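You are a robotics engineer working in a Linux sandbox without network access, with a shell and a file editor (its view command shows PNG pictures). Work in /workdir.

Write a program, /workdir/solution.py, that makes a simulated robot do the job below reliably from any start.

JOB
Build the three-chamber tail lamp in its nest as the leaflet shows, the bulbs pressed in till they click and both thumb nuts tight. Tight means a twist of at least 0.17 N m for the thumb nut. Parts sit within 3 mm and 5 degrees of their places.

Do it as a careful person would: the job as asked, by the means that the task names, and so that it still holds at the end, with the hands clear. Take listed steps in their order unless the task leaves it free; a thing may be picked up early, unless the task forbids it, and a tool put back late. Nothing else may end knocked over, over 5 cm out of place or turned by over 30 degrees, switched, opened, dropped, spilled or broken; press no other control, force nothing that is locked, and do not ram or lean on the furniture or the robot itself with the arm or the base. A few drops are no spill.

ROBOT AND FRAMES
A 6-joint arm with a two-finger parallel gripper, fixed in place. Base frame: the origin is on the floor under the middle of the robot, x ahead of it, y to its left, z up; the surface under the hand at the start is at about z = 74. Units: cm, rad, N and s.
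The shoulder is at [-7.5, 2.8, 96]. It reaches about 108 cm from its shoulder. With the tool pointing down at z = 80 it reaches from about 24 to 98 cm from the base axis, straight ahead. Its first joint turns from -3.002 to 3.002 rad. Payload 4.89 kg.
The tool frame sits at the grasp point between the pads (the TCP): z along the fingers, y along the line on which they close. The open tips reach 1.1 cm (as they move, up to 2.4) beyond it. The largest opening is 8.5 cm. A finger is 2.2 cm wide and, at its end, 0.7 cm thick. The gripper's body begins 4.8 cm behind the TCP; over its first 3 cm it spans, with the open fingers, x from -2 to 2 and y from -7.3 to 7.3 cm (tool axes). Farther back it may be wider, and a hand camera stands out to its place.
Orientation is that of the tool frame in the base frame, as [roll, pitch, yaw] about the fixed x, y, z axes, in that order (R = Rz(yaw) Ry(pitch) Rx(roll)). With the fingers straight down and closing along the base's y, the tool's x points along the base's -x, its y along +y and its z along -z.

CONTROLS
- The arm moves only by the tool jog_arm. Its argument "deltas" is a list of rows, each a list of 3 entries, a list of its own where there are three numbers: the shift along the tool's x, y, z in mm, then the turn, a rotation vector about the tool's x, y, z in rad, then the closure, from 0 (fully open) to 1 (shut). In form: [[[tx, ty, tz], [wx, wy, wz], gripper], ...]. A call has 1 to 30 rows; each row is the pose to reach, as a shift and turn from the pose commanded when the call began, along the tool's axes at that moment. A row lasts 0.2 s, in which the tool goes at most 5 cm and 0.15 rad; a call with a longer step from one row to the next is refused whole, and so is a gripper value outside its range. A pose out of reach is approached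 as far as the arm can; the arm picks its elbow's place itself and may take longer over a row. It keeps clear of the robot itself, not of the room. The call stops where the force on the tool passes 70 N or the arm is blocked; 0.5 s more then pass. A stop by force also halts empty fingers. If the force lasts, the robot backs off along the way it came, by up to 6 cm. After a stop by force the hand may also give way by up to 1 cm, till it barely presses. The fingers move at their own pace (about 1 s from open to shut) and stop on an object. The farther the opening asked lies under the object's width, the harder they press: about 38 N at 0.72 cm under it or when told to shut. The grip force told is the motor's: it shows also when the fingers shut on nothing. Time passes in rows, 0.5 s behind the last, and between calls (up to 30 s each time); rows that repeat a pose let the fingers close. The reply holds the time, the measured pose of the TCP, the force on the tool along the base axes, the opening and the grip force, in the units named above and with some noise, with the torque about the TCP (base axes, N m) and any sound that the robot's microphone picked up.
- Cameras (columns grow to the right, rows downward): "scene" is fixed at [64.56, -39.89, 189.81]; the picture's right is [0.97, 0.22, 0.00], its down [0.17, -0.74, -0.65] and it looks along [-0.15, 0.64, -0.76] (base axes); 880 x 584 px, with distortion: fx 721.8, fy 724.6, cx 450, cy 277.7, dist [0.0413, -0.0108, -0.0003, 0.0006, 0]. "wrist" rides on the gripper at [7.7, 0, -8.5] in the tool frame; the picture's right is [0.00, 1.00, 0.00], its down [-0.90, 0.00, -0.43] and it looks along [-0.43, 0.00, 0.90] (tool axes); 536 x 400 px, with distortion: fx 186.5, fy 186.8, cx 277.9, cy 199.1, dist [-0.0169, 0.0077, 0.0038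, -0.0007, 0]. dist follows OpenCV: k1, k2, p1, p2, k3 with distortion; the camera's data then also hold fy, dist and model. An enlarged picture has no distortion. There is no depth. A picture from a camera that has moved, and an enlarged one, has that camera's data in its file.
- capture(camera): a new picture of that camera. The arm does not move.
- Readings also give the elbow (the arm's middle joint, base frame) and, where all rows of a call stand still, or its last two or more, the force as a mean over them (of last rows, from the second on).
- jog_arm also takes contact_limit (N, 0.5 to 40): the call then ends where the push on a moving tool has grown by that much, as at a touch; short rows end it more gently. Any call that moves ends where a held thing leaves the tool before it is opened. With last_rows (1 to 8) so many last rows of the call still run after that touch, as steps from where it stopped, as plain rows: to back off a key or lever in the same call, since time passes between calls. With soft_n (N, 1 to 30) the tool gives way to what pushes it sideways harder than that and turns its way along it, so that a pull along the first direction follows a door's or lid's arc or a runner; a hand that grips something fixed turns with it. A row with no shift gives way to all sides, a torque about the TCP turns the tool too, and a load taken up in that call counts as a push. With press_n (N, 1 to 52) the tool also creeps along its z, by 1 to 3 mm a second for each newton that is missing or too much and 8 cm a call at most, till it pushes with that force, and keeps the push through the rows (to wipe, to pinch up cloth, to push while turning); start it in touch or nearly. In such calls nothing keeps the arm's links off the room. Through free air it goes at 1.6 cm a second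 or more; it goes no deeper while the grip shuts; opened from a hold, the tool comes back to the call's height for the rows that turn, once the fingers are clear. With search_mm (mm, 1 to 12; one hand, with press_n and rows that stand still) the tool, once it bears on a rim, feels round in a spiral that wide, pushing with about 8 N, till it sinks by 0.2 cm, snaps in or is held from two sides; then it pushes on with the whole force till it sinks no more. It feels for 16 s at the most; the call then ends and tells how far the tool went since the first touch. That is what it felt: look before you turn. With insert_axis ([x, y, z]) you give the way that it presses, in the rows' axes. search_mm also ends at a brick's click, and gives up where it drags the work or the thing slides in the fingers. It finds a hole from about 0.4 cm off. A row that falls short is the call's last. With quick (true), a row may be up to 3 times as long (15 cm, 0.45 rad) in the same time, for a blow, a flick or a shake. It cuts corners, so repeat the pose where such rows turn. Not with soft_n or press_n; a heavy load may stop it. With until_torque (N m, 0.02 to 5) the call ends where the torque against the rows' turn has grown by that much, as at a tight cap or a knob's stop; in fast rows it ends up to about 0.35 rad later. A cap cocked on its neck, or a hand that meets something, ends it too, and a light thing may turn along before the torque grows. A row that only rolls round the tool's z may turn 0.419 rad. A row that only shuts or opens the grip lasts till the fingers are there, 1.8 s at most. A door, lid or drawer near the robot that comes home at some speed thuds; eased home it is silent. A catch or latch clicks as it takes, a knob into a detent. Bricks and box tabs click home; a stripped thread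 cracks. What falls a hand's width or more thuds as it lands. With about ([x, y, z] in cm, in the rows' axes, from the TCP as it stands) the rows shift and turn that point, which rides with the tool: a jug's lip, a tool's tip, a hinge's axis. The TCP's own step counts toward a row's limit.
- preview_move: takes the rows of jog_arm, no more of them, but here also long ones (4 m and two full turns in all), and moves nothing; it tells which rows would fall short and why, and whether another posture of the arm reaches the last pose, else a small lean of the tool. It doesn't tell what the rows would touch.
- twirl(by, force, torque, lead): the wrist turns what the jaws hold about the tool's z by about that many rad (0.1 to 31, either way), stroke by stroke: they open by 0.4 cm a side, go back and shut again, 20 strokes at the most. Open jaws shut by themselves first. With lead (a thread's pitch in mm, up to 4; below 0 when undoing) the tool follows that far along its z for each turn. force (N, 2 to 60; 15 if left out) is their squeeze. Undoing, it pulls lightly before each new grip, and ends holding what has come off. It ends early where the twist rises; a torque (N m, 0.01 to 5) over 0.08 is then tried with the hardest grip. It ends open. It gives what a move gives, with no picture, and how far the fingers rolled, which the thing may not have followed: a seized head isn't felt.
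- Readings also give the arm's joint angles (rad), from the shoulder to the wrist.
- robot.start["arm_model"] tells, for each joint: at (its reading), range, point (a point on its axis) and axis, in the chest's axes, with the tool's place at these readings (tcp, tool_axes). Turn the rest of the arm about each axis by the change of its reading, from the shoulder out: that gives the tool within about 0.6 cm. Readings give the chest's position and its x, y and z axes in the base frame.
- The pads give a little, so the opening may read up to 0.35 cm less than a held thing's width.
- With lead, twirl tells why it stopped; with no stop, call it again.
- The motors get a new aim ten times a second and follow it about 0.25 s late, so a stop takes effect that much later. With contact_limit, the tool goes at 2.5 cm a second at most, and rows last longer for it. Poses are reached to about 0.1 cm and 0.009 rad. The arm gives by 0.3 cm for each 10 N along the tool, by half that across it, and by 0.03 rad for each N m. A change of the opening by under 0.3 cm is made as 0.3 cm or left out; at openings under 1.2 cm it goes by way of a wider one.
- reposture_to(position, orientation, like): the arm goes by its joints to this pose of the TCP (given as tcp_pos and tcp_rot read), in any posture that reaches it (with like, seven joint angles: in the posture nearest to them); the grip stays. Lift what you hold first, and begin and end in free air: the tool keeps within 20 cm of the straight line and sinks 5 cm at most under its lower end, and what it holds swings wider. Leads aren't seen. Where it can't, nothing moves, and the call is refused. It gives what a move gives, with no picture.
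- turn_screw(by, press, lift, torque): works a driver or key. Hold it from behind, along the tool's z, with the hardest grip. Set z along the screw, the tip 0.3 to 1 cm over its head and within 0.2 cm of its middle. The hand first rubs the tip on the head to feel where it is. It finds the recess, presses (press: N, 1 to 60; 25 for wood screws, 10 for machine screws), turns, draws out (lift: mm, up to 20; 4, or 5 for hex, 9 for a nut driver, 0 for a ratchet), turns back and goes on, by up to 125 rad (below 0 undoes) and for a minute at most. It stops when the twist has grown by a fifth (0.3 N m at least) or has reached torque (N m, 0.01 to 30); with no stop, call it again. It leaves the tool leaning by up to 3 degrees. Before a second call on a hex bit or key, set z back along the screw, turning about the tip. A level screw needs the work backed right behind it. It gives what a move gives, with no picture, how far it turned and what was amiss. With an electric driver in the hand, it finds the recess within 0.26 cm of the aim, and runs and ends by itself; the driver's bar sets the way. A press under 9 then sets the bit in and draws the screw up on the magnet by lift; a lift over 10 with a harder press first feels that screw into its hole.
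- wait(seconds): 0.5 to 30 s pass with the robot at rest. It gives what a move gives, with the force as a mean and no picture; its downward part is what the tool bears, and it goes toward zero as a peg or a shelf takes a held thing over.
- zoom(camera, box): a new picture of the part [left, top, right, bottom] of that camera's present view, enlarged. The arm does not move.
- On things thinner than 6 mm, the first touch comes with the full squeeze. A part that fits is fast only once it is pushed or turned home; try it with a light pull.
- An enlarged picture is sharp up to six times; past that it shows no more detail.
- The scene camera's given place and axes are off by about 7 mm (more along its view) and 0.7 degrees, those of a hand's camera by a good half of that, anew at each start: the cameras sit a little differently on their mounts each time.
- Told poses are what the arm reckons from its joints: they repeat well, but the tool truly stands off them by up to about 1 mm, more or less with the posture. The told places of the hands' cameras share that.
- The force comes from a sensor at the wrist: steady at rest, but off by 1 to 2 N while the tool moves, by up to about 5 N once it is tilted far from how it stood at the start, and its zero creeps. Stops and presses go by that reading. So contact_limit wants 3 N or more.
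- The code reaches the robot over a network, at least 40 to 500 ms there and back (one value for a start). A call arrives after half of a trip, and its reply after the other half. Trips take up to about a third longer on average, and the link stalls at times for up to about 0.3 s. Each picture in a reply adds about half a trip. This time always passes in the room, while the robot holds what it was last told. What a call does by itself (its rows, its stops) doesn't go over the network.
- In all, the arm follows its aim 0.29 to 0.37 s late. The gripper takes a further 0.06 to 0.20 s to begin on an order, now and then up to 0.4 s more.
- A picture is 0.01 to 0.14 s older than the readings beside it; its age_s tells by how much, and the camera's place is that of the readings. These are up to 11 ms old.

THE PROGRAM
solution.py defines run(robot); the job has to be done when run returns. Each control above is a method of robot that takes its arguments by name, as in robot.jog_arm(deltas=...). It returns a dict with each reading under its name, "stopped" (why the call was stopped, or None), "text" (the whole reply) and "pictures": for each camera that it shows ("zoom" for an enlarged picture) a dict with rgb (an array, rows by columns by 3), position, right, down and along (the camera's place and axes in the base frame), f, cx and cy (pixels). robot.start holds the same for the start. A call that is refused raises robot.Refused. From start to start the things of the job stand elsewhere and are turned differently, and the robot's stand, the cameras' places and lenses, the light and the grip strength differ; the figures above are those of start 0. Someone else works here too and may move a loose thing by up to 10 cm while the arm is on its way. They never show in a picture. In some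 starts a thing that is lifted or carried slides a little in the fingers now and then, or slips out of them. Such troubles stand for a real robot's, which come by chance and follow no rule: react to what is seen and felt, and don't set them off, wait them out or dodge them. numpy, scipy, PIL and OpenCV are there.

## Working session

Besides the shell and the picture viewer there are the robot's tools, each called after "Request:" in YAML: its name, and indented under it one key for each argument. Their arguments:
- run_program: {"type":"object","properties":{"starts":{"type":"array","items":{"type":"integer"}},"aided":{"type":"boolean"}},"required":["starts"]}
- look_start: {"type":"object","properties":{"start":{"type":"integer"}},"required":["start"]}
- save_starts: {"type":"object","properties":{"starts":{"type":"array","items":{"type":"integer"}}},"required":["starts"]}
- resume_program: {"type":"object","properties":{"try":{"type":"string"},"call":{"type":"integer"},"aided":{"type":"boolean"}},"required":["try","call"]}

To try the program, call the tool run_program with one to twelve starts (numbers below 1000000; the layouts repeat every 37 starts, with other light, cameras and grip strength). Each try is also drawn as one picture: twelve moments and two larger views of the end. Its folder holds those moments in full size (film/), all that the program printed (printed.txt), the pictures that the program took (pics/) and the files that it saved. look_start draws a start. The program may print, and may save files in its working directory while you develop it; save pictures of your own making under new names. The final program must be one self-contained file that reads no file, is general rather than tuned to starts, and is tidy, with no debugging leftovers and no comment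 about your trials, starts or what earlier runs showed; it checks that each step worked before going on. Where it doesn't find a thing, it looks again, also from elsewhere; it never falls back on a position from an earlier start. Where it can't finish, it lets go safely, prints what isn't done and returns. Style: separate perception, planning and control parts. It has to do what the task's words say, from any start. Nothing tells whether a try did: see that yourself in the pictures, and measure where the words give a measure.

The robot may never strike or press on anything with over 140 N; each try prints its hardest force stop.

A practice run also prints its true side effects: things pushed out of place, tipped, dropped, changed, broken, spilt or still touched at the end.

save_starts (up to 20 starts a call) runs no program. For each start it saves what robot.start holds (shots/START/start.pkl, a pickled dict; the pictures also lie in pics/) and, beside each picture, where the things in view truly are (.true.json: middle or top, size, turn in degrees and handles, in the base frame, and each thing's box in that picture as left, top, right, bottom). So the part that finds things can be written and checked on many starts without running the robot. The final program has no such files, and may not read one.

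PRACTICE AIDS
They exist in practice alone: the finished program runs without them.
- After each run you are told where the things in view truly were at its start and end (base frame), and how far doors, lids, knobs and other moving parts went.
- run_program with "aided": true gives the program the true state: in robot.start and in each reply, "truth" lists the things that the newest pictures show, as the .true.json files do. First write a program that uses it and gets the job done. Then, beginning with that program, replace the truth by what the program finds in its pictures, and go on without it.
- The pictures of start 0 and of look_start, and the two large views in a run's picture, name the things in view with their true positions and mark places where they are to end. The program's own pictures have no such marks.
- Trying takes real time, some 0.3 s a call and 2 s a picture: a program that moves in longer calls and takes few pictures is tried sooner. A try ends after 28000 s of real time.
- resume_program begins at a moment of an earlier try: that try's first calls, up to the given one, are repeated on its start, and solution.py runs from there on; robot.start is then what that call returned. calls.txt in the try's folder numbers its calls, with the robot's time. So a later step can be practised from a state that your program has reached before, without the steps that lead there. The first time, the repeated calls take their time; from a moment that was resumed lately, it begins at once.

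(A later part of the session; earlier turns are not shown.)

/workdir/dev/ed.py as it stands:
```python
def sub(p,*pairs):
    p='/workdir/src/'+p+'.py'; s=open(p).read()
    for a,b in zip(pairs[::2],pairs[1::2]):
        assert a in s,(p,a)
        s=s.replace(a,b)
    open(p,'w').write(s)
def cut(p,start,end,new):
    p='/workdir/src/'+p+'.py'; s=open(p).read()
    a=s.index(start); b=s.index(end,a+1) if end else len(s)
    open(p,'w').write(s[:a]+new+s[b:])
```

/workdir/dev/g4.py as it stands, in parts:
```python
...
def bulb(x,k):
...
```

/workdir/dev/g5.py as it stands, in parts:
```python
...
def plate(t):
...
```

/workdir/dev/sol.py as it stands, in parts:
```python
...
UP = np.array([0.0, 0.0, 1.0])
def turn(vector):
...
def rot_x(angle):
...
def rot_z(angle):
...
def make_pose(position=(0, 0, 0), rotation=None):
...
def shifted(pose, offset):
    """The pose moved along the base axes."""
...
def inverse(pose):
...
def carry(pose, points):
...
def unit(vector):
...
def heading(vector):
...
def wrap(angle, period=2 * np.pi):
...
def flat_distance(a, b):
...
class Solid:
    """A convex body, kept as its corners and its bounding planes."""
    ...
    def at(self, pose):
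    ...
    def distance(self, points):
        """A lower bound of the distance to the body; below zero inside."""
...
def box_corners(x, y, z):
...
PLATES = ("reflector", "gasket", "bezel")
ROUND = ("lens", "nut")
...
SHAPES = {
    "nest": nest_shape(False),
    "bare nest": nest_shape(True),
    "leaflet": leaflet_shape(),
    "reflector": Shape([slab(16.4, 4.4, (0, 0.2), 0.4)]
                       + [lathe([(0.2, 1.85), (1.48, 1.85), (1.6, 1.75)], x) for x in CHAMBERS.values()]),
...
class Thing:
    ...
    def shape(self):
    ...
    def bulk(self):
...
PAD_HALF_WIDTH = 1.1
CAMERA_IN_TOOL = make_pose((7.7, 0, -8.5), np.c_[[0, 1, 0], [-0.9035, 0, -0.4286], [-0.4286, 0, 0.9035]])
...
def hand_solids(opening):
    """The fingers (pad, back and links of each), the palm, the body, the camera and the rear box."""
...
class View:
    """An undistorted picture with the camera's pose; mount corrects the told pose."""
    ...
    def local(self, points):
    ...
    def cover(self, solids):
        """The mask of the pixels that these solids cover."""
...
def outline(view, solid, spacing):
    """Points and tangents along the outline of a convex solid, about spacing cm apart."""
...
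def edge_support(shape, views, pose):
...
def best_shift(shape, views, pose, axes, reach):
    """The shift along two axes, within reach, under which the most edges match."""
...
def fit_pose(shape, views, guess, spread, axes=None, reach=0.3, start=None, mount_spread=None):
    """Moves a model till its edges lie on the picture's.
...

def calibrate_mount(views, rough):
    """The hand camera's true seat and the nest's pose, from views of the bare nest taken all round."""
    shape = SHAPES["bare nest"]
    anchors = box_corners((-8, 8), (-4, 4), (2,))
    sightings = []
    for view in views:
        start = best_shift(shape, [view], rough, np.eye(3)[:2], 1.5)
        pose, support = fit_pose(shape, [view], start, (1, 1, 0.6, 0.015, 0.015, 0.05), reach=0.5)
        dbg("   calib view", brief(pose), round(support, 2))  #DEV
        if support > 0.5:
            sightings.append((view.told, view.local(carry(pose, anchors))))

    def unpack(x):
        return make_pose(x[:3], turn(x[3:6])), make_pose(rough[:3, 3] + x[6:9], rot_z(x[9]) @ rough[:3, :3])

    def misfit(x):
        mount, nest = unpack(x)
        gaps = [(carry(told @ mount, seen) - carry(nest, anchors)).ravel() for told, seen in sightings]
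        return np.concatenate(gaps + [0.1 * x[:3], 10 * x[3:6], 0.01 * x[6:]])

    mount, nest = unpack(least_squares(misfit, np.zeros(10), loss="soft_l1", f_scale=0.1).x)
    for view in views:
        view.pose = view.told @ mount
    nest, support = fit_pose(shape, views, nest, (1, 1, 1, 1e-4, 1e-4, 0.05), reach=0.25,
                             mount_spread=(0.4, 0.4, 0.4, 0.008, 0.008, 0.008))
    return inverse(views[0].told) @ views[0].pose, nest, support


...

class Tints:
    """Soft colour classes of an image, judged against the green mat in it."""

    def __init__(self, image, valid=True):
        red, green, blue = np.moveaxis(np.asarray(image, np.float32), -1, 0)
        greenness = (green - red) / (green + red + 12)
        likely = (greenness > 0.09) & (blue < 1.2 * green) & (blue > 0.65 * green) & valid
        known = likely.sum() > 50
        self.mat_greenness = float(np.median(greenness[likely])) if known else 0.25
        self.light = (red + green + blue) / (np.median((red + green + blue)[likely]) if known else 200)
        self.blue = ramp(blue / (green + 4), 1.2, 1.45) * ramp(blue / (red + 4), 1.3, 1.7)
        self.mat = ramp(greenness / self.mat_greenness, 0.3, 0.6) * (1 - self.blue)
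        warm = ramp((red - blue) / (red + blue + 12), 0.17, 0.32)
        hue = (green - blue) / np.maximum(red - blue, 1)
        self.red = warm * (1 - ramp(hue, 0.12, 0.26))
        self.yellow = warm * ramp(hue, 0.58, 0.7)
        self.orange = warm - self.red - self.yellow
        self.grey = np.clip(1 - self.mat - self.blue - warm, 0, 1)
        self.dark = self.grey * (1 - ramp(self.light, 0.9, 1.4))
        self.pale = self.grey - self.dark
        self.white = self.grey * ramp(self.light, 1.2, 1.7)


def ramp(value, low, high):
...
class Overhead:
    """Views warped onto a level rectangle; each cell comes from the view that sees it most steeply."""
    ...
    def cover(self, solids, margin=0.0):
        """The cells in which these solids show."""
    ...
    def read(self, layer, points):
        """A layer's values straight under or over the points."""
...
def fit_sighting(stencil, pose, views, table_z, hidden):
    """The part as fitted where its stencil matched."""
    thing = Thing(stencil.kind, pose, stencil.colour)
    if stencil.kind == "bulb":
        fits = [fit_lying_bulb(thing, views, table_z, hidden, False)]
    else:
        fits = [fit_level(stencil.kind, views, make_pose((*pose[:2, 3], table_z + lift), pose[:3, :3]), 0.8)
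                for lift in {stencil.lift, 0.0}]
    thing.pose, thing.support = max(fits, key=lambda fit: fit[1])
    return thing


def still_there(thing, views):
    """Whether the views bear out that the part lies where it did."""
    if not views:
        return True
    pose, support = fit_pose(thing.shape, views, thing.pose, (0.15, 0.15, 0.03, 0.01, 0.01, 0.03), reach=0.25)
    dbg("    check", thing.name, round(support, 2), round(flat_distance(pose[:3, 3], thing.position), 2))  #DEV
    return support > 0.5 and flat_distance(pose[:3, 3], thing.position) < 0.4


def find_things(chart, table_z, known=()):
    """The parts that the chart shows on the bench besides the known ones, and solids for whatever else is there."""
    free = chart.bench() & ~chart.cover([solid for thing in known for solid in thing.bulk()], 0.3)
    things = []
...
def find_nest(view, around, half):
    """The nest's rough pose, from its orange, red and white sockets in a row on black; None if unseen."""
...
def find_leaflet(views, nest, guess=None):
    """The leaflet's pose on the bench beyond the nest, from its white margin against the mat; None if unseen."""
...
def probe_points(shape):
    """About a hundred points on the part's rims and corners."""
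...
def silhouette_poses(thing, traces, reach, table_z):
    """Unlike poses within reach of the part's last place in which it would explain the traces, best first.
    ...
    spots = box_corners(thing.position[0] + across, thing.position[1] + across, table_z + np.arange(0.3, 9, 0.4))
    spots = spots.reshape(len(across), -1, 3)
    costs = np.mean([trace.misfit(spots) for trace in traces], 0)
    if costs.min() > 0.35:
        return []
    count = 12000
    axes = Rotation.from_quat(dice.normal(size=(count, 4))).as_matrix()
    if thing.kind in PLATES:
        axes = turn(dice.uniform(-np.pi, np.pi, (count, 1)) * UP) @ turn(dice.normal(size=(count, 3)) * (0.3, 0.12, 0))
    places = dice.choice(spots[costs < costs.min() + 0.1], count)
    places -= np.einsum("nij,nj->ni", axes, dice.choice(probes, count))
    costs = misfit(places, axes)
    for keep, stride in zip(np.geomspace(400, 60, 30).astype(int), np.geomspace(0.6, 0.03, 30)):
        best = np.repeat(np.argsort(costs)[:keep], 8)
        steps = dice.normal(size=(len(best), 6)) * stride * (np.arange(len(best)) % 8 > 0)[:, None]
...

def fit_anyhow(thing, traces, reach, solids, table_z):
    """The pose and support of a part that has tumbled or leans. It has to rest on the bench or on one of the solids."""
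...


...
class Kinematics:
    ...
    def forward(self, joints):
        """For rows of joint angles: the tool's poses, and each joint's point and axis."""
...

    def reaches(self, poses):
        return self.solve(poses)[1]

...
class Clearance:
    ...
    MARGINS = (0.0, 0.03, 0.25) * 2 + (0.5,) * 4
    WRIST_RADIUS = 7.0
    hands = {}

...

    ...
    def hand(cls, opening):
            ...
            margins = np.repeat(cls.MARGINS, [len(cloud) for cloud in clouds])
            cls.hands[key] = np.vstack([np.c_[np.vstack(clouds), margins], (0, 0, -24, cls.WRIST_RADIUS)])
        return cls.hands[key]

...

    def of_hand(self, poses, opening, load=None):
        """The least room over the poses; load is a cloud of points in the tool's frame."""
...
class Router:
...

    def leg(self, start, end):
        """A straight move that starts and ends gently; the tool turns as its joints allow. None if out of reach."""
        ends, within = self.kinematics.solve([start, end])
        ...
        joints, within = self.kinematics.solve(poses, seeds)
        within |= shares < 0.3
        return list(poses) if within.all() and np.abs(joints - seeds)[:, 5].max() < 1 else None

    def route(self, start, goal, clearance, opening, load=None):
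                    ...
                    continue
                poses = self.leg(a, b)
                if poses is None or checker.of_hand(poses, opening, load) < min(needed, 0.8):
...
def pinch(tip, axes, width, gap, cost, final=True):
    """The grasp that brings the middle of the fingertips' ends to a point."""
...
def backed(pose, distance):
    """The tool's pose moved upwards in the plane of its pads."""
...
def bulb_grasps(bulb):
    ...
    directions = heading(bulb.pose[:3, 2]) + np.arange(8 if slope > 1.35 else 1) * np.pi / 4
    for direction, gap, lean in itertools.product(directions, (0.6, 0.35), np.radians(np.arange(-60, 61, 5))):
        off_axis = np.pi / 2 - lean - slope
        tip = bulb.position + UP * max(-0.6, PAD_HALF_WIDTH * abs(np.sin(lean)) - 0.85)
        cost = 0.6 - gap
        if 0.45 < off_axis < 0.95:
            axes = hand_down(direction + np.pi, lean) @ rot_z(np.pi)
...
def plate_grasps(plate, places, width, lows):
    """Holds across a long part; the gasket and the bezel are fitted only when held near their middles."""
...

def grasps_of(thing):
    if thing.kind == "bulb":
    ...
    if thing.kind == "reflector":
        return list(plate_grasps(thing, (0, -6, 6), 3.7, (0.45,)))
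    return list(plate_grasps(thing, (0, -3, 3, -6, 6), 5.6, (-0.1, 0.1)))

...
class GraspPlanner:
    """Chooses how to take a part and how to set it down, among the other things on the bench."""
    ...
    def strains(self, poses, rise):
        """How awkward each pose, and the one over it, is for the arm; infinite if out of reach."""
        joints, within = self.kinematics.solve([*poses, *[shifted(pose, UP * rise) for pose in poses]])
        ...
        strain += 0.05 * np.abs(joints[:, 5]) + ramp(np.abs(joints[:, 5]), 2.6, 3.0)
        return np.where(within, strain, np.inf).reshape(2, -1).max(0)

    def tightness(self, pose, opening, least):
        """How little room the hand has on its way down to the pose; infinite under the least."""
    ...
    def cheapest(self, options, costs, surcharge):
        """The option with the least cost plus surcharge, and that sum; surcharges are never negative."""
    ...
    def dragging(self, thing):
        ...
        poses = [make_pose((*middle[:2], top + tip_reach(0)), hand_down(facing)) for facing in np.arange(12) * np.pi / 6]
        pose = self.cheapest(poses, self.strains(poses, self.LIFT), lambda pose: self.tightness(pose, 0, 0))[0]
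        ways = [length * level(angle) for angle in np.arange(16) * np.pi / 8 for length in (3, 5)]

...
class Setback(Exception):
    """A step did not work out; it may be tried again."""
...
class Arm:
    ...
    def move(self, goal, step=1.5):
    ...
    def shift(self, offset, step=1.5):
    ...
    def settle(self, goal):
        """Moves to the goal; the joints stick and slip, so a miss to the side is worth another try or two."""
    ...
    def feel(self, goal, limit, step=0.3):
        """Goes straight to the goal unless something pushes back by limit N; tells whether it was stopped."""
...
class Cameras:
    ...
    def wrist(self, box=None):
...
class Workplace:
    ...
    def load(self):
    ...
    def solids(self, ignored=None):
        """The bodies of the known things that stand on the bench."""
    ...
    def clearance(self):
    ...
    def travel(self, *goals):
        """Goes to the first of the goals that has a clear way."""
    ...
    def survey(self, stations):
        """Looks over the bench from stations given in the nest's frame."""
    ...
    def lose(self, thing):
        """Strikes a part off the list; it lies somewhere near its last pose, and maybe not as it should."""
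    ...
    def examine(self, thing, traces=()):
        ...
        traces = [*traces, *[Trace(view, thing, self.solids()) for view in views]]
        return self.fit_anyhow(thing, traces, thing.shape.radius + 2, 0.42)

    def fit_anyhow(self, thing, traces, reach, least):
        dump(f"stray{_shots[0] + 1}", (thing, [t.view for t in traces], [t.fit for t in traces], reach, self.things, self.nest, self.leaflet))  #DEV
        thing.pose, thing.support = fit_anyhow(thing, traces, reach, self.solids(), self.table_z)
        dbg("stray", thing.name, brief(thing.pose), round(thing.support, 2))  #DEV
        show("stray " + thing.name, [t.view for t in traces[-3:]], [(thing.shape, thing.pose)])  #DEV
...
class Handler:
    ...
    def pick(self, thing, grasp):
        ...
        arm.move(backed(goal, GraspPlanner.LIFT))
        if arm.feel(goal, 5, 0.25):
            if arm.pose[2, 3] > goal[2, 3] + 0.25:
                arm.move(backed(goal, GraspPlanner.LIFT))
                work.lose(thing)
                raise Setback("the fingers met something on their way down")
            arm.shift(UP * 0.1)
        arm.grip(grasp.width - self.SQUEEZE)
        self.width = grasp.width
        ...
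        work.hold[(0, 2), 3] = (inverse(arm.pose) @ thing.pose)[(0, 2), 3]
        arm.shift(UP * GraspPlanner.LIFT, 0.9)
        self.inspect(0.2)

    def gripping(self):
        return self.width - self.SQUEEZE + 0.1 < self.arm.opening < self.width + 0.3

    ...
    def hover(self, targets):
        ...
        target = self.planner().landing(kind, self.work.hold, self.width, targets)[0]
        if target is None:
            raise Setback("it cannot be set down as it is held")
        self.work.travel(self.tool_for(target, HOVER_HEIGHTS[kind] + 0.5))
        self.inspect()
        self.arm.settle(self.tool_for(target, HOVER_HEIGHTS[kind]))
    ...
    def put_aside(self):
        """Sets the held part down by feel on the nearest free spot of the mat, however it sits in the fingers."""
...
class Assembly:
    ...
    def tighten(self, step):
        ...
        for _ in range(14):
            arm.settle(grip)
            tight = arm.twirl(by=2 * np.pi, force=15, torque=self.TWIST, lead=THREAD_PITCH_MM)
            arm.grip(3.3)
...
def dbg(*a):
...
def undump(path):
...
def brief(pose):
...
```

```bash
cd /workdir && cat > /tmp/e3.py <<'EOF'
exec(open('/workdir/dev/ed.py').read())
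# 1 colours
cut('c_find', 'class Tints:', '        self.blue = ramp', '''class Tints:
    """Soft colour classes of an image, whose brightness and colour cast are judged by the green mat in it."""
    MAT = np.array([47.0, 85.0, 81.0], np.float32)

    def __init__(self, image, valid=True):
        image = np.asarray(image, np.float32)
        red, green, blue = np.moveaxis(image, -1, 0)
        greenness = (green - red) / (green + red + 12)
        likely = (greenness > 0.09) & (blue < 1.2 * green) & (blue > 0.65 * green) & valid
        if likely.sum() > 100:
            likely &= greenness > 0.6 * np.percentile(greenness[likely], 85)
            red, green, blue = np.moveaxis(image * self.MAT / np.median(image[likely], axis=0), -1, 0)
        self.light = (red + green + blue) / self.MAT.sum()
''')
sub('c_find', 'self.mat = ramp(greenness / self.mat_greenness, 0.3, 0.6) * (1 - self.blue)',
    'self.mat = ramp((green - red) / (green + red + 12), 0.08, 0.16) * (1 - self.blue)',
'''    thing.pose, thing.support = max(fits, key=lambda fit: fit[1])
    return thing
''', '''    thing.pose, thing.support = max(fits, key=lambda fit: fit[1])
    if thing.colour:
        thing.colour = colour_of(thing, views[0])
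    return thing


def colour_of(thing, view):
    """The colour that a bulb or a lens shows within its outline."""
    glass = thing.shape.solids[-1].at(thing.pose)
    inside = view.cover([Solid(glass.middle + 0.8 * (glass.corners - glass.middle))])
    tints = Tints(view.smooth)
    orange, red = (tints.orange + tints.yellow)[inside].sum(), tints.red[inside].sum()
    if orange + red < 0.25 * inside.sum():
        return "clear" if thing.kind == "bulb" else "white"
    return "red" if thing.kind == "lens" and red > orange else "orange"
''')
# 2 free fit
cut('c_find2', 'def fit_anyhow', None, '''def fit_anyhow(thing, traces, reach, solids, table_z, hints=()):
    """The pose and support of a part that has tumbled or leans. It has to rest on the bench or on one of the solids."""
    views = [trace.view for trace in traces]
    probes = probe_points(thing.shape)
    middle = thing.shape.solids[-1].middle * (0, 0, 1)
    turning_over = make_pose(2 * middle, rot_x(np.pi))

    def fit(start):
        if thing.kind in ("gasket", "bezel") and start[2, 2] < 0:
            start = start @ turning_over
        pose, support = fit_pose(thing.shape, views, start, (0.5, 0.5, 0.5, 0.2, 0.2, 0.2), reach=0.4)
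        points = carry(pose, probes)
        misfit = np.mean([trace.misfit(points[None]).mean() for trace in traces])
        gap = np.min([points[:, 2] - table_z] + [solid.distance(points) for solid in solids])
        dbg("      guess", brief(pose), "support %.2f misfit %.2f gap %.2f" % (support, misfit, gap))  #DEV
        return support - misfit - 0.3 * min(abs(gap), 0.6), pose, support

    starts = silhouette_poses(thing, traces, reach, table_z)
    if starts and thing.kind not in PLATES:
        starts += [start @ turning_over for start in starts[:4]]
        starts += [make_pose((*carry(starts[0], middle)[:2], table_z))] * (thing.kind in ROUND)
    best = max([(0.0, thing.pose, 0.0), *map(fit, [*starts, *hints])], key=lambda each: each[0])
    for step in np.random.default_rng(0).normal(size=(12 if 0 < best[2] < 0.75 else 0, 6)) * 0.35:
        start = best[1] @ make_pose(step[:3], turn(step[3:] / np.ptp(probes, axis=0)[[1, 0, 0]]))
        best = max(best, fit(start), key=lambda each: each[0])
    return best[1:]


''')
sub('c_find2', '(0.3, 0.12, 0))', '(0.5, 0.12, 0))')
sub('f_job', 'return self.fit_anyhow(thing, traces, thing.shape.radius + 2, 0.42)', 'return self.fit_anyhow(thing, traces, thing.shape.radius + 2, 0.42, thing.pose)',
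 'def fit_anyhow(self, thing, traces, reach, least):', 'def fit_anyhow(self, thing, traces, reach, least, *hints):',
 'self.solids(), self.table_z)\n        dbg("stray"', 'self.solids(), self.table_z, hints)\n        dbg("stray"')
# 3 links
sub('d_plan', '''    def reaches(self, poses):''', '''    def links(self, joints):
        """For rows of joint angles: points along the middle of the forearm and of the three housings of the wrist."""
        _, points, axes = self.forward(joints)
        corner = points[:, 4] + ((points[:, 5] - points[:, 4]) * axes[:, 4]).sum(1, keepdims=True) * axes[:, 4]
        spans = [(points[:, 2], points[:, 3], np.linspace(0, 1, 11)), (points[:, 3], points[:, 4], np.linspace(-0.3, 1, 6)),
                 (points[:, 4], corner, np.linspace(-0.25, 1, 5)), (corner, points[:, 5], np.linspace(-0.25, 0.5, 4))]
        return np.hstack([a[:, None] + shares[:, None] * (b - a)[:, None] for a, b, shares in spans])

    def reaches(self, poses):''',
 '    WRIST_RADIUS = 7.0\n', '    LINK_RADIUS = 6.8\n',
 'cls.hands[key] = np.vstack([np.c_[np.vstack(clouds), margins], (0, 0, -24, cls.WRIST_RADIUS)])', 'cls.hands[key] = np.c_[np.vstack(clouds), margins]',
 '''    def of_hand(self, poses, opening, load=None):''', '''    def clears(self, links):
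        """Which of the arm's postures, given by points along its links, touch nothing."""
        rooms = [links[..., 2] - self.floor]
        rooms += [np.maximum(solid.distance(links), np.linalg.norm(links - solid.middle, axis=-1) - solid.radius)
                  for solid in self.obstacles]
        return np.min(rooms, axis=(0, 2)) > self.LINK_RADIUS

    def of_hand(self, poses, opening, load=None):''',
 '''    def leg(self, start, end):
        """A straight move that starts and ends gently; the tool turns as its joints allow. None if out of reach."""''',
 '''    def leg(self, start, end, clearance):
        """A straight move that starts and ends gently; the tool turns as its joints allow. None if the arm cannot."""''',
 '''        within |= shares < 0.3
''', '''        clear = clearance.clears(self.kinematics.links(joints))
        within = (within | (shares < 0.3)) & (clear | (np.cumsum(clear) == 0) & (shift[2] > 0))
''', 'poses = self.leg(a, b)', 'poses = self.leg(a, b, clearance)')
sub('d_plan2', '''        return np.where(within, strain, np.inf)''', '''        links = self.kinematics.links(joints)
        within &= self.room.clears(links) & self.floor.clears(links)
        return np.where(within, strain, np.inf)''', 'infinite if out of reach."""', 'infinite if out of reach or in the way."""')
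# 4 reach check
sub('g_handle', '''        if arm.feel(goal, 5, 0.25):
            if arm.pose[2, 3] > goal[2, 3] + 0.25:
                arm.move(backed(goal, GraspPlanner.LIFT))
                work.lose(thing)
                raise Setback("the fingers met something on their way down")
            arm.shift(UP * 0.1)
''', '''        touched = arm.feel(goal, 5, 0.25)
        if arm.pose[2, 3] > goal[2, 3] + (0.25 if touched else 0.4):
            arm.move(backed(goal, GraspPlanner.LIFT))
            work.lose(thing)
            raise Setback("the fingers met something on their way down")
        if touched:
            arm.shift(UP * 0.1)
''',
# 5 rim grasps
'''        arm.shift(UP * GraspPlanner.LIFT, 0.9)

    def park''', '''        arm.move(backed(arm.pose, GraspPlanner.LIFT), 0.9)

    def park''',
'return self.width - self.SQUEEZE + 0.1 < self.arm.opening', 'return max(self.width - self.SQUEEZE, 0) + 0.1 < self.arm.opening',
'''        if target is None:
            raise Setback("there is no free spot on the mat")
''', '''        if target is None:
            self.put_aside()
            return
''')
sub('d_plan2', '''def grasps_of(thing):''', '''def rim_grasps(plate):
    """Holds by its faces at the upper rim of a long part that leans steeply; they serve to lay it down elsewhere."""
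    body = plate.shape.solids[0]
    _, half_width, thickness = body.corners.max(0)
    upwards = np.sign(plate.pose[2, 1])
    for x, depth, side in itertools.product((0, -3, 3, -8, 8), (1.3, 0.7), (-1, 1)):
        axes = plate.pose[:3, :3] @ np.c_[(side * upwards, 0, 0), (0, 0, side), (0, -upwards, 0)]
        tip = carry(plate.pose, (x, upwards * (half_width - depth), thickness / 2))
        if axes[2, 2] < -0.55:
            yield pinch(tip, axes, thickness, 0.55, 6 - depth + 0.1 * abs(x), False)


def grasps_of(thing):''',
'return list(plate_grasps(thing, (0, -6, 6), 3.7, (0.45,)))', 'return list(plate_grasps(thing, (0, -6, 6), 3.7, (0.45,)))',
'return list(plate_grasps(thing, (0, -3, 3, -6, 6), 5.6, (-0.1, 0.1)))', 'return [*plate_grasps(thing, (0, -3, 3, -6, 6), 5.6, (-0.1, 0.1)), *rim_grasps(thing)]',
# 6
'''        pose = self.cheapest(poses, self.strains(poses, self.LIFT), lambda pose: self.tightness(pose, 0, 0))[0]
''', '''        costs = self.strains(poses, self.LIFT) + [abs(pose[:3, 1] @ thing.pose[:3, 0]) for pose in poses]
        pose = self.cheapest(poses, costs, lambda pose: self.tightness(pose, 0, 0))[0]
''',
# 8
'''    for direction, gap, lean in itertools.product(directions, (0.6, 0.35), np.radians(np.arange(-60, 61, 5))):
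        off_axis = np.pi / 2 - lean - slope
        tip = bulb.position + UP * max(-0.6, PAD_HALF_WIDTH * abs(np.sin(lean)) - 0.85)
        cost = 0.6 - gap
''', '''    for direction, gap, lean, shallow in itertools.product(directions, (0.6, 0.35), np.radians(np.arange(-60, 61, 5)),
                                                           (0, 0.35) if slope > 0.3 else (0,)):
        off_axis = np.pi / 2 - lean - slope
        tip = bulb.position + UP * (max(-0.6, PAD_HALF_WIDTH * abs(np.sin(lean)) - 0.85) + shallow)
        cost = 0.6 - gap + 4 * shallow
''')
# 7
sub('h_build', '''            arm.settle(grip)
''', '''            arm.settle(self.work.travel(grip))
''')
EOF
python3 /tmp/e3.py && python3 build.py && cat > dev/t7.py <<'EOF'
import sys,glob,time
exec(open('/workdir/dev/hdr.py').read())
if '-v' not in sys.argv: sol.dbg=lambda *a:None
for r in [a for a in sys.argv[1:] if a[0]!='-']:
    d=undump(r+'/survey.pkl'); t0=time.time()
    views=[v for o in d['out'] for v in o[1]]
    n=d['nest']; tz=n.pose[2,3]-1
    l=find_leaflet(views,n.pose,d['leaflet'].pose); d['leaflet'].pose=l if l is not None else d['leaflet'].pose
    o=Overhead(views,n.pose@make_pose((0,5,.5)),(68,38),0.2,n.bulk()+d['leaflet'].bulk())
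    things,clutter=find_things(o,tz)
    out=[r[5:],len(things),len(clutter),'NOLEAFLET'*(l is None)]
    left=list(things)
    for t in d['truth']:
        k=t['name'].split()[-1]
        if k in('housing','rest','leaflet','bin'): continue
        c=[x for x in left if x.kind==k and (not x.colour or x.colour in t['name']) and flat_distance(x.position,t['centre'])<2]
        if not c: out+=['| MISSING',t['name'],carry(inverse(n.pose),t['centre']).round(0)]; continue
        x=c[0]; left.remove(x)
        mid=carry(x.pose,(0,0,-.45)) if k=='bulb' else x.position
        e=flat_distance(mid,t['centre'])
        if e>.4 or x.support<.55: out+=['| poor',t['name'],round(e,2),round(x.support,2)]
    for x in left: out+=['| EXTRA',x.name,carry(inverse(n.pose),x.position).round(0),round(x.support,2)]
    print(*out)
EOF
python3 dev/t7.py runs/006_* runs/029_*
```

```text
2490 lines
006_start0 11 7  | MISSING thumb nut [26. 26. -0.]
006_start1 12 7 
006_start13 12 5 
006_start2 12 7 
006_start3 12 7 
006_start4 12 6  | poor triple reflector 0.42 0.49
006_start6 12 6 
006_start9 12 5 
029_start12 12 5  | poor triple reflector 0.19 0.54
029_start14 12 6 
029_start15 11 7  | poor white lens 0.14 0.53 | MISSING clear wedge bulb [-15.  -7.  -0.]
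029_start16 12 4 
029_start17 12 6 
029_start18 12 6 
029_start19 12 5 
029_start37 11 8  | MISSING thumb nut [26. 26. -0.]
029_start38 12 14  | poor lamp gasket 0.67 0.99 | poor red lens 0.83 0.8 | poor white lens 0.08 0.51 | poor clear wedge bulb 0.61 0.59 | poor thumb nut 0.64 0.97
029_start39 12 9 
029_start40 12 7 
029_start41 12 6  | poor lamp gasket 0.52 1.0 | MISSING orange lens [ 1. 13. -0.] | poor orange lens 0.14 0.54 | poor white lens 0.41 0.79 | poor orange wedge bulb 0.61 0.97 | poor clear wedge bulb 0.7 0.79
```

```bash
cd /workdir && for r in 029_start38 029_start41; do grep -E "calib view|mount|leaflet score|SETBACK" runs/$r/log.txt; done; grep -h "^mount" runs/02[489]*/log.txt | cut -c1-130
```

```text
   leaflet score 0.7508888489818573 [ 7.333 18.267  0.128]
   calib view [62.716 48.261 74.044] z[-0.002  0.011  1.   ] h-44.58 0.94
   calib view [62.391 48.773 74.003] z[0.004 0.009 1.   ] h-44.63 0.99
   calib view [61.664 48.168 75.186] z[0.013 0.009 1.   ] h-42.92 0.36
   calib view [62.378 47.809 75.711] z[-0.04  -0.052  0.998] h-44.26 0.35
   calib view [63.565 48.246 74.952] z[-0.02   0.031  0.999] h-44.44 0.44
   calib view [63.675 48.404 74.003] z[-0.012 -0.007  1.   ] h-44.63 0.51
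mount [ 0.18  -0.431  0.726] [-0.022  0.004  0.011] [62.792 48.868 73.193] z[-0. -0.  1.] h-45.06 0.6220732835844428
   leaflet score 0.7077538899183273 [ 8.61  18.722  0.117]
   leaflet score 0.7366048376655578 [12.444 18.422 -0.011]
   calib view [52.123 59.512 75.921] z[0.003 0.002 1.   ] h-45.20 0.96
   calib view [52.294 59.544 75.913] z[-0.005  0.002  1.   ] h-45.19 0.99
   calib view [51.725 59.334 75.151] z[-0.027  0.009  1.   ] h-44.93 0.49
   calib view [52.15  59.481 75.92 ] z[0.001 0.003 1.   ] h-45.25 0.97
   calib view [52.109 59.1   74.8  ] z[-0.026 -0.028  0.999] h-45.08 0.48
   calib view [52.177 59.296 75.949] z[-0.001  0.007  1.   ] h-45.17 0.98
mount [-0.081 -0.028  0.105] [-0.001 -0.004  0.006] [52.251 59.422 75.816] z[-0.  0.  1.] h-45.61 0.7822121756833279
   leaflet score 0.505065394576788 [11.525 18.063 -0.012]
mount [-0.047 -0.167  0.084] [-0.002 -0.002  0.003] [45.21  52.387 75.073] z[0. 0. 1.] h-45.05 0.9233342446255883
mount [-0.082 -0.308  0.215] [ 0.004  0.002 -0.008] [62.955 48.87  75.102] z[-0.  0.  1.] h-44.88 0.9542016479392644
mount [0.169 0.172 0.81 ] [ 0.002 -0.002  0.006] [ 45.264 -52.411  75.044] z[0. 0. 1.] h-135.07 0.9432787002894912
mount [-0.158  0.418 -0.026] [-0.002 -0.003  0.003] [52.371 59.476 75.054] z[-0.  0.  1.] h-45.18 0.8529300594775197
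mount [0.103 0.167 0.803] [-0.001 -0.009 -0.003] [45.053 52.283 75.047] z[-0.  0.  1.] h-45.00 0.8374266570587147
mount [ 0.159  0.506 -0.105] [ 0.004 -0.006  0.002] [48.688 48.794 75.102] z[-0.  0.  1.] h-45.07 0.8474998245711567
mount [-0.044 -0.209  0.094] [-0.004 -0.002  0.003] [45.21  52.388 75.051] z[0. 0. 1.] h-45.03 0.9341877634427894
mount [-0.115  0.163 -0.663] [-0.002 -0.001  0.006] [45.379 52.275 75.101] z[-0.  0.  1.] h-45.23 0.9257892736716072
mount [ 0.104 -0.515  0.517] [-0.007  0.001 -0.004] [ 45.306 -38.191  75.103] z[0. 0. 1.] h-135.10 0.9167378740017003
mount [ 0.318 -0.28  -0.182] [ 0.001 -0.     0.005] [48.673 55.899 75.041] z[0. 0. 1.] h-44.97 0.9101783811334244
mount [0.102 0.16  0.808] [-0.001 -0.008 -0.003] [45.057 52.28  75.04 ] z[-0.  0.  1.] h-44.96 0.8527294914656744
mount [ 0.075 -0.048 -0.25 ] [-0.    -0.012 -0.   ] [45.104 45.381 75.03 ] z[0. 0. 1.] h-45.00 0.9150110425170487
mount [ 0.384 -0.068 -0.068] [ 0.003 -0.01  -0.002] [41.678 48.729 75.022] z[-0.  0.  1.] h-45.02 0.8962376995240544
mount [-0.314 -0.026  0.118] [-0.003  0.002 -0.   ] [45.249 45.173 75.027] z[-0.  0.  1.] h-44.97 0.9275669547415827
mount [ 0.317 -0.223 -0.201] [ 0.003 -0.     0.005] [48.674 55.904 75.08 ] z[-0.  0.  1.] h-44.98 0.8905490406429898
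mount [-0.108 -0.036  0.911] [ 0.    -0.002  0.   ] [48.801 48.747 75.042] z[-0.  0.  1.] h-44.96 0.9104699570782417
mount [0.529 0.342 0.667] [ 0.    -0.006 -0.001] [48.746 62.991 75.168] z[-0. -0.  1.] h-45.32 0.871044311498789
mount [ 0.072 -0.008 -0.304] [ 0.     0.002 -0.006] [59.04  -5.037 75.082] z[-0.  0.  1.] h-90.04 0.9471982299013283
mount [-0.019 -0.159 -0.056] [-0.     0.006 -0.007] [55.826 48.887 75.041] z[-0.  0.  1.] h-44.98 0.9306525922205455
mount [ 0.241  0.232 -0.55 ] [0.    0.002 0.   ] [48.81  41.809 75.078] z[-0. -0.  1.] h-45.11 0.9236806809905908
mount [-0.204  0.017  0.713] [-0.008 -0.005  0.005] [55.909 41.682 75.048] z[-0.  0.  1.] h-45.16 0.9294778837436947
mount [ 0.306  0.447 -0.696] [ 0.    -0.005 -0.001] [45.315 52.31  75.088] z[-0. -0.  1.] h-45.15 0.897666003584492
mount [ 0.18  -0.431  0.726] [-0.022  0.004  0.011] [62.792 48.868 73.193] z[-0. -0.  1.] h-45.06 0.6220732835844428
mount [ 0.257 -0.209 -0.338] [0.002 0.009 0.002] [45.362 52.358 75.134] z[-0. -0.  1.] h-45.00 0.9407365918371079
mount [ 0.446 -0.11   0.308] [ 0.    -0.     0.001] [ 45.172 -52.268  75.061] z[0. 0. 1.] h-134.81 0.9018592756079089
mount [-0.081 -0.028  0.105] [-0.001 -0.004  0.006] [52.251 59.422 75.816] z[-0.  0.  1.] h-45.61 0.7822121756833279
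```

```bash
cd /workdir && cat > /tmp/e4.py <<'EOF'
exec(open('/workdir/dev/ed.py').read())
cut('b_see', 'def calibrate_mount', None, '''def sight_nest(view, rough, depths):
    """The bare nest's pose and support as one view gives them; it may lie at these depths beyond the rough pose."""
    shape = SHAPES["bare nest"]
    ray = unit(rough[:3, 3] - view.eye)
    starts = [best_shift(shape, [view], shifted(rough, depth * ray), view.pose[:3, :2].T, 1.5) for depth in depths]
    fits = [fit_pose(shape, [view], start, (1, 1, 0.6, 0.015, 0.015, 0.05), reach=0.5) for start in starts]
    return max(fits, key=lambda fit: fit[1])


def calibrate_mount(views, rough):
    """The hand camera's true seat, the nest's pose and its support, from views of the bare nest taken all round."""
    anchors = box_corners((-8, 8), (-4, 4), (2,))

    def unpack(x):
        return make_pose(x[:3], turn(x[3:6])), make_pose(rough[:3, 3] + x[6:9], rot_z(x[9]) @ rough[:3, :3])

    def misfit(x, sightings):
        mount, nest = unpack(x)
        gaps = [(carry(told @ mount, seen) - carry(nest, anchors)).ravel() for told, seen in sightings]
        return np.concatenate(gaps + [0.1 * x[:3], 10 * x[3:6], 0.01 * x[6:8], 0.2 * x[8:]])

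    nest = rough
    for depths in ((-1.6, -0.8, 0, 0.8, 1.6), (-0.6, 0, 0.6)):
        fits = [sight_nest(view, nest, depths) for view in views]
        dbg("   calib", [round(fit[1], 2) for fit in fits])  #DEV
        least = 0.8 * max(support for _, support in fits)
        sightings = [(view.told, view.local(carry(pose, anchors)))
                     for view, (pose, support) in zip(views, fits) if support >= least]
        mount, nest = unpack(least_squares(misfit, np.zeros(10), loss="soft_l1", f_scale=0.1, args=(sightings,)).x)
        for view in views:
            view.pose = view.told @ mount
    nest, support = fit_pose(SHAPES["bare nest"], views, nest, (1, 1, 1, 1e-4, 1e-4, 0.05), reach=0.25,
                             mount_spread=(0.6, 0.6, 0.6, 0.008, 0.008, 0.008))
    return inverse(views[0].told) @ views[0].pose, nest, support


''')
EOF
python3 /tmp/e4.py && python3 build.py && cat > dev/t13.py <<'EOF'
import sys,glob,time,json
exec(open('/workdir/dev/hdr.py').read())
msgs=[]
sol.dbg=lambda *a:msgs.append(a[-1])
def loadview(f,tic=None):
    d=json.load(open(f[:-4]+'.json')); d['rgb']=cv2.imread(f)[...,::-1]
    v=View(d); v.tool=v.told@inverse(CAMERA_IN_TOOL); v.blockers=[s.at(v.tool) for s in hand_solids(8.5)[:7]]
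    return v
for r in sys.argv[1:]:
    fs=sorted(glob.glob(r+'/pics/*_zoom.png'))[:6]
    w=loadview(sorted(glob.glob(r+'/pics/*_wrist.png'))[1])
    tr=[eval(l.split('housing')[1].split('yaw')[0]) for l in open(r+'/log.txt') if 'TRUTH lamp housing' in l][0]
    rough=find_nest(w,tr,25); msgs.clear(); t0=time.time()
    views=[loadview(f) for f in fs]
    m,n,s=calibrate_mount(views,rough)
    print(r[5:],m[:3,3].round(2),(n[:3,3]-tr+(0,0,2.5)).round(2),'h%.2f'%wrap(np.degrees(heading(n[:3,0])),45),round(s,2),*msgs[:1],[round(edge_support(SHAPES['bare nest'],[v],n),2) for v in views],round(time.time()-t0))
EOF
python3 dev/t13.py runs/029_* runs/028_* runs/024_start{1,3,4,6}
```

```text
2498 lines
029_start12 [ 0.32 -0.22 -0.2 ] [-0.13  0.    0.08] h0.02 0.89 [0.9, 0.98, 0.92, 0.95, 0.84, 0.95] [0.91, 0.93, 0.83, 0.93, 0.8, 0.94] 3
029_start14 [-0.11 -0.04  0.91] [ 0.   -0.05  0.04] h0.05 0.91 [0.93, 0.98, 0.91, 0.96, 0.86, 0.96] [0.93, 0.92, 0.85, 0.9, 0.85, 0.98] 2
029_start15 [0.53 0.34 0.67] [-0.05  0.09  0.17] h-0.32 0.87 [0.92, 0.95, 0.91, 0.93, 0.81, 0.93] [0.9, 0.89, 0.74, 0.93, 0.81, 0.94] 2
029_start16 [ 0.07 -0.01 -0.3 ] [ 0.04 -0.04  0.08] h-0.04 0.95 [0.95, 1.0, 0.93, 0.98, 0.89, 0.99] [0.94, 0.99, 0.92, 0.98, 0.87, 0.99] 2
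029_start17 [-0.02 -0.16 -0.06] [-0.07  0.09  0.04] h0.02 0.93 [0.95, 1.0, 0.94, 0.99, 0.92, 0.99] [0.95, 0.99, 0.77, 0.99, 0.89, 0.99] 2
029_start18 [ 0.24  0.23 -0.55] [0.01 0.11 0.08] h-0.11 0.92 [0.93, 1.0, 0.91, 0.98, 0.86, 0.98] [0.92, 0.98, 0.88, 0.98, 0.83, 0.98] 3
029_start19 [-0.2   0.02  0.71] [ 0.01 -0.02  0.05] h-0.16 0.93 [0.95, 1.0, 0.92, 0.97, 0.87, 0.98] [0.95, 0.97, 0.88, 0.99, 0.81, 0.97] 3
029_start37 [ 0.31  0.45 -0.7 ] [0.01 0.01 0.09] h-0.14 0.9 [0.92, 0.98, 0.88, 0.97, 0.82, 0.97] [0.92, 0.96, 0.79, 0.96, 0.8, 0.97] 3
029_start38 [ 0.13  0.49 -0.92] [-0.09  0.06  0.07] h0.08 0.94 [0.94, 1.0, 0.93, 0.98, 0.85, 0.99] [0.95, 0.99, 0.92, 0.98, 0.81, 0.98] 3
029_start39 [ 0.26 -0.21 -0.34] [0.16 0.06 0.13] h-0.00 0.94 [0.95, 0.99, 0.93, 0.99, 0.87, 0.99] [0.95, 0.96, 0.92, 0.99, 0.84, 0.99] 3
029_start40 [ 0.45 -0.11  0.31] [-0.13  0.03  0.06] h0.19 0.9 [0.92, 0.99, 0.93, 0.96, 0.82, 0.97] [0.94, 0.99, 0.72, 0.95, 0.82, 0.99] 3
029_start41 [-0.07 -0.4   0.75] [-0.05  0.01  0.09] h-0.40 0.94 [0.96, 0.99, 0.93, 0.97, 0.89, 0.98] [0.95, 0.95, 0.88, 0.97, 0.88, 0.99] 2
028_start0 [-0.04 -0.21  0.09] [-0.09  0.09  0.05] h-0.03 0.93 [0.92, 0.99, 0.92, 0.97, 0.83, 0.98] [0.95, 0.99, 0.88, 0.98, 0.81, 0.99] 2
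028_start10 [-0.12  0.16 -0.66] [ 0.08 -0.02  0.1 ] h-0.23 0.93 [0.93, 1.0, 0.93, 0.98, 0.84, 0.99] [0.93, 0.98, 0.91, 0.96, 0.81, 0.99] 3
028_start11 [ 0.1  -0.52  0.52] [0.01 0.01 0.1 ] h-0.10 0.92 [0.93, 0.99, 0.92, 0.96, 0.83, 0.97] [0.91, 0.98, 0.89, 0.91, 0.85, 0.96] 3
028_start12 [ 0.32 -0.28 -0.18] [-0.13 -0.    0.04] h0.03 0.91 [0.92, 0.98, 0.9, 0.95, 0.84, 0.95] [0.93, 0.91, 0.89, 0.92, 0.84, 0.95] 3
028_start5 [0.1  0.16 0.81] [-0.24 -0.02  0.04] h0.04 0.85 [0.88, 0.93, 0.91, 0.89, 0.76, 0.92] [0.86, 0.93, 0.77, 0.87, 0.76, 0.94] 3
028_start7 [ 0.08 -0.05 -0.25] [-0.1   0.08  0.03] h-0.00 0.91 [0.94, 1.0, 0.92, 0.98, 0.85, 0.98] [0.94, 0.96, 0.89, 0.97, 0.75, 0.98] 2
028_start8 [ 0.38 -0.07 -0.07] [-0.02 -0.07  0.02] h-0.02 0.9 [0.91, 0.98, 0.91, 0.96, 0.84, 0.97] [0.92, 0.97, 0.73, 0.95, 0.84, 0.97] 2
028_start9 [-0.31 -0.03  0.12] [-0.05 -0.13  0.03] h0.03 0.93 [0.94, 1.0, 0.87, 0.98, 0.88, 0.98] [0.93, 0.98, 0.83, 0.96, 0.88, 0.99] 2
024_start1 [-0.08 -0.31  0.21] [0.06 0.07 0.1 ] h0.12 0.95 [0.96, 1.0, 0.94, 0.99, 0.93, 0.97] [0.96, 0.99, 0.94, 0.98, 0.9, 0.97] 3
024_start3 [0.17 0.17 0.81] [-0.04 -0.11  0.04] h-0.07 0.94 [0.95, 1.0, 0.93, 0.99, 0.88, 0.99] [0.95, 1.0, 0.91, 0.97, 0.86, 0.99] 3
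024_start4 [-0.16  0.42 -0.03] [0.07 0.08 0.05] h-0.18 0.85 [0.9, 0.94, 0.88, 0.89, 0.81, 0.93] [0.9, 0.93, 0.74, 0.87, 0.72, 0.95] 3
024_start6 [ 0.16  0.51 -0.11] [-0.11 -0.01  0.1 ] h-0.07 0.85 [0.86, 0.93, 0.85, 0.89, 0.79, 0.9] [0.88, 0.94, 0.72, 0.87, 0.73, 0.94] 3
```

```bash
cd /workdir && ls && wc -l src/* && grep -n "0\.6" src/f_job.py | head -20 && ls runs | tail -20
```

```text
build.py
dev
pics
runs
shots
solution.py
src
start0
   320 src/a_base.py
   234 src/b_see.py
   331 src/c_find.py
   129 src/c_find2.py
   205 src/d_plan.py
   247 src/d_plan2.py
   151 src/e_ctl.py
   303 src/f_job.py
   201 src/g_handle.py
   229 src/h_build.py
   146 src/z_dev.py
  2496 total
7:SIDE_STATIONS = [(52, 6, 0.6), (40, 26, 0.6), (28, 24, 1.2), (16, 10, 0), (-16, 10, 0), (-28, 24, -1.2),
8:                 (-42, 24, -0.6), (-52, 2, -0.6), (-18, -14, 0), (18, -14, 0)]
77:                   for more, farther in ((0, 1), (0.2, 1), (0.4, 1.1), (0.6, 1.3), (0.8, 1.6))
115:        if support < 0.6:
262:        for swivel, slant in ((-1.2, 0.6), (0, 0), (1.2, 0.6)):
028_start0
028_start10
028_start11
028_start12
028_start5
028_start7
028_start8
028_start9
029_start12
029_start14
029_start15
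029_start16
029_start17
029_start18
029_start19
029_start37
029_start38
029_start39
029_start40
029_start41
```

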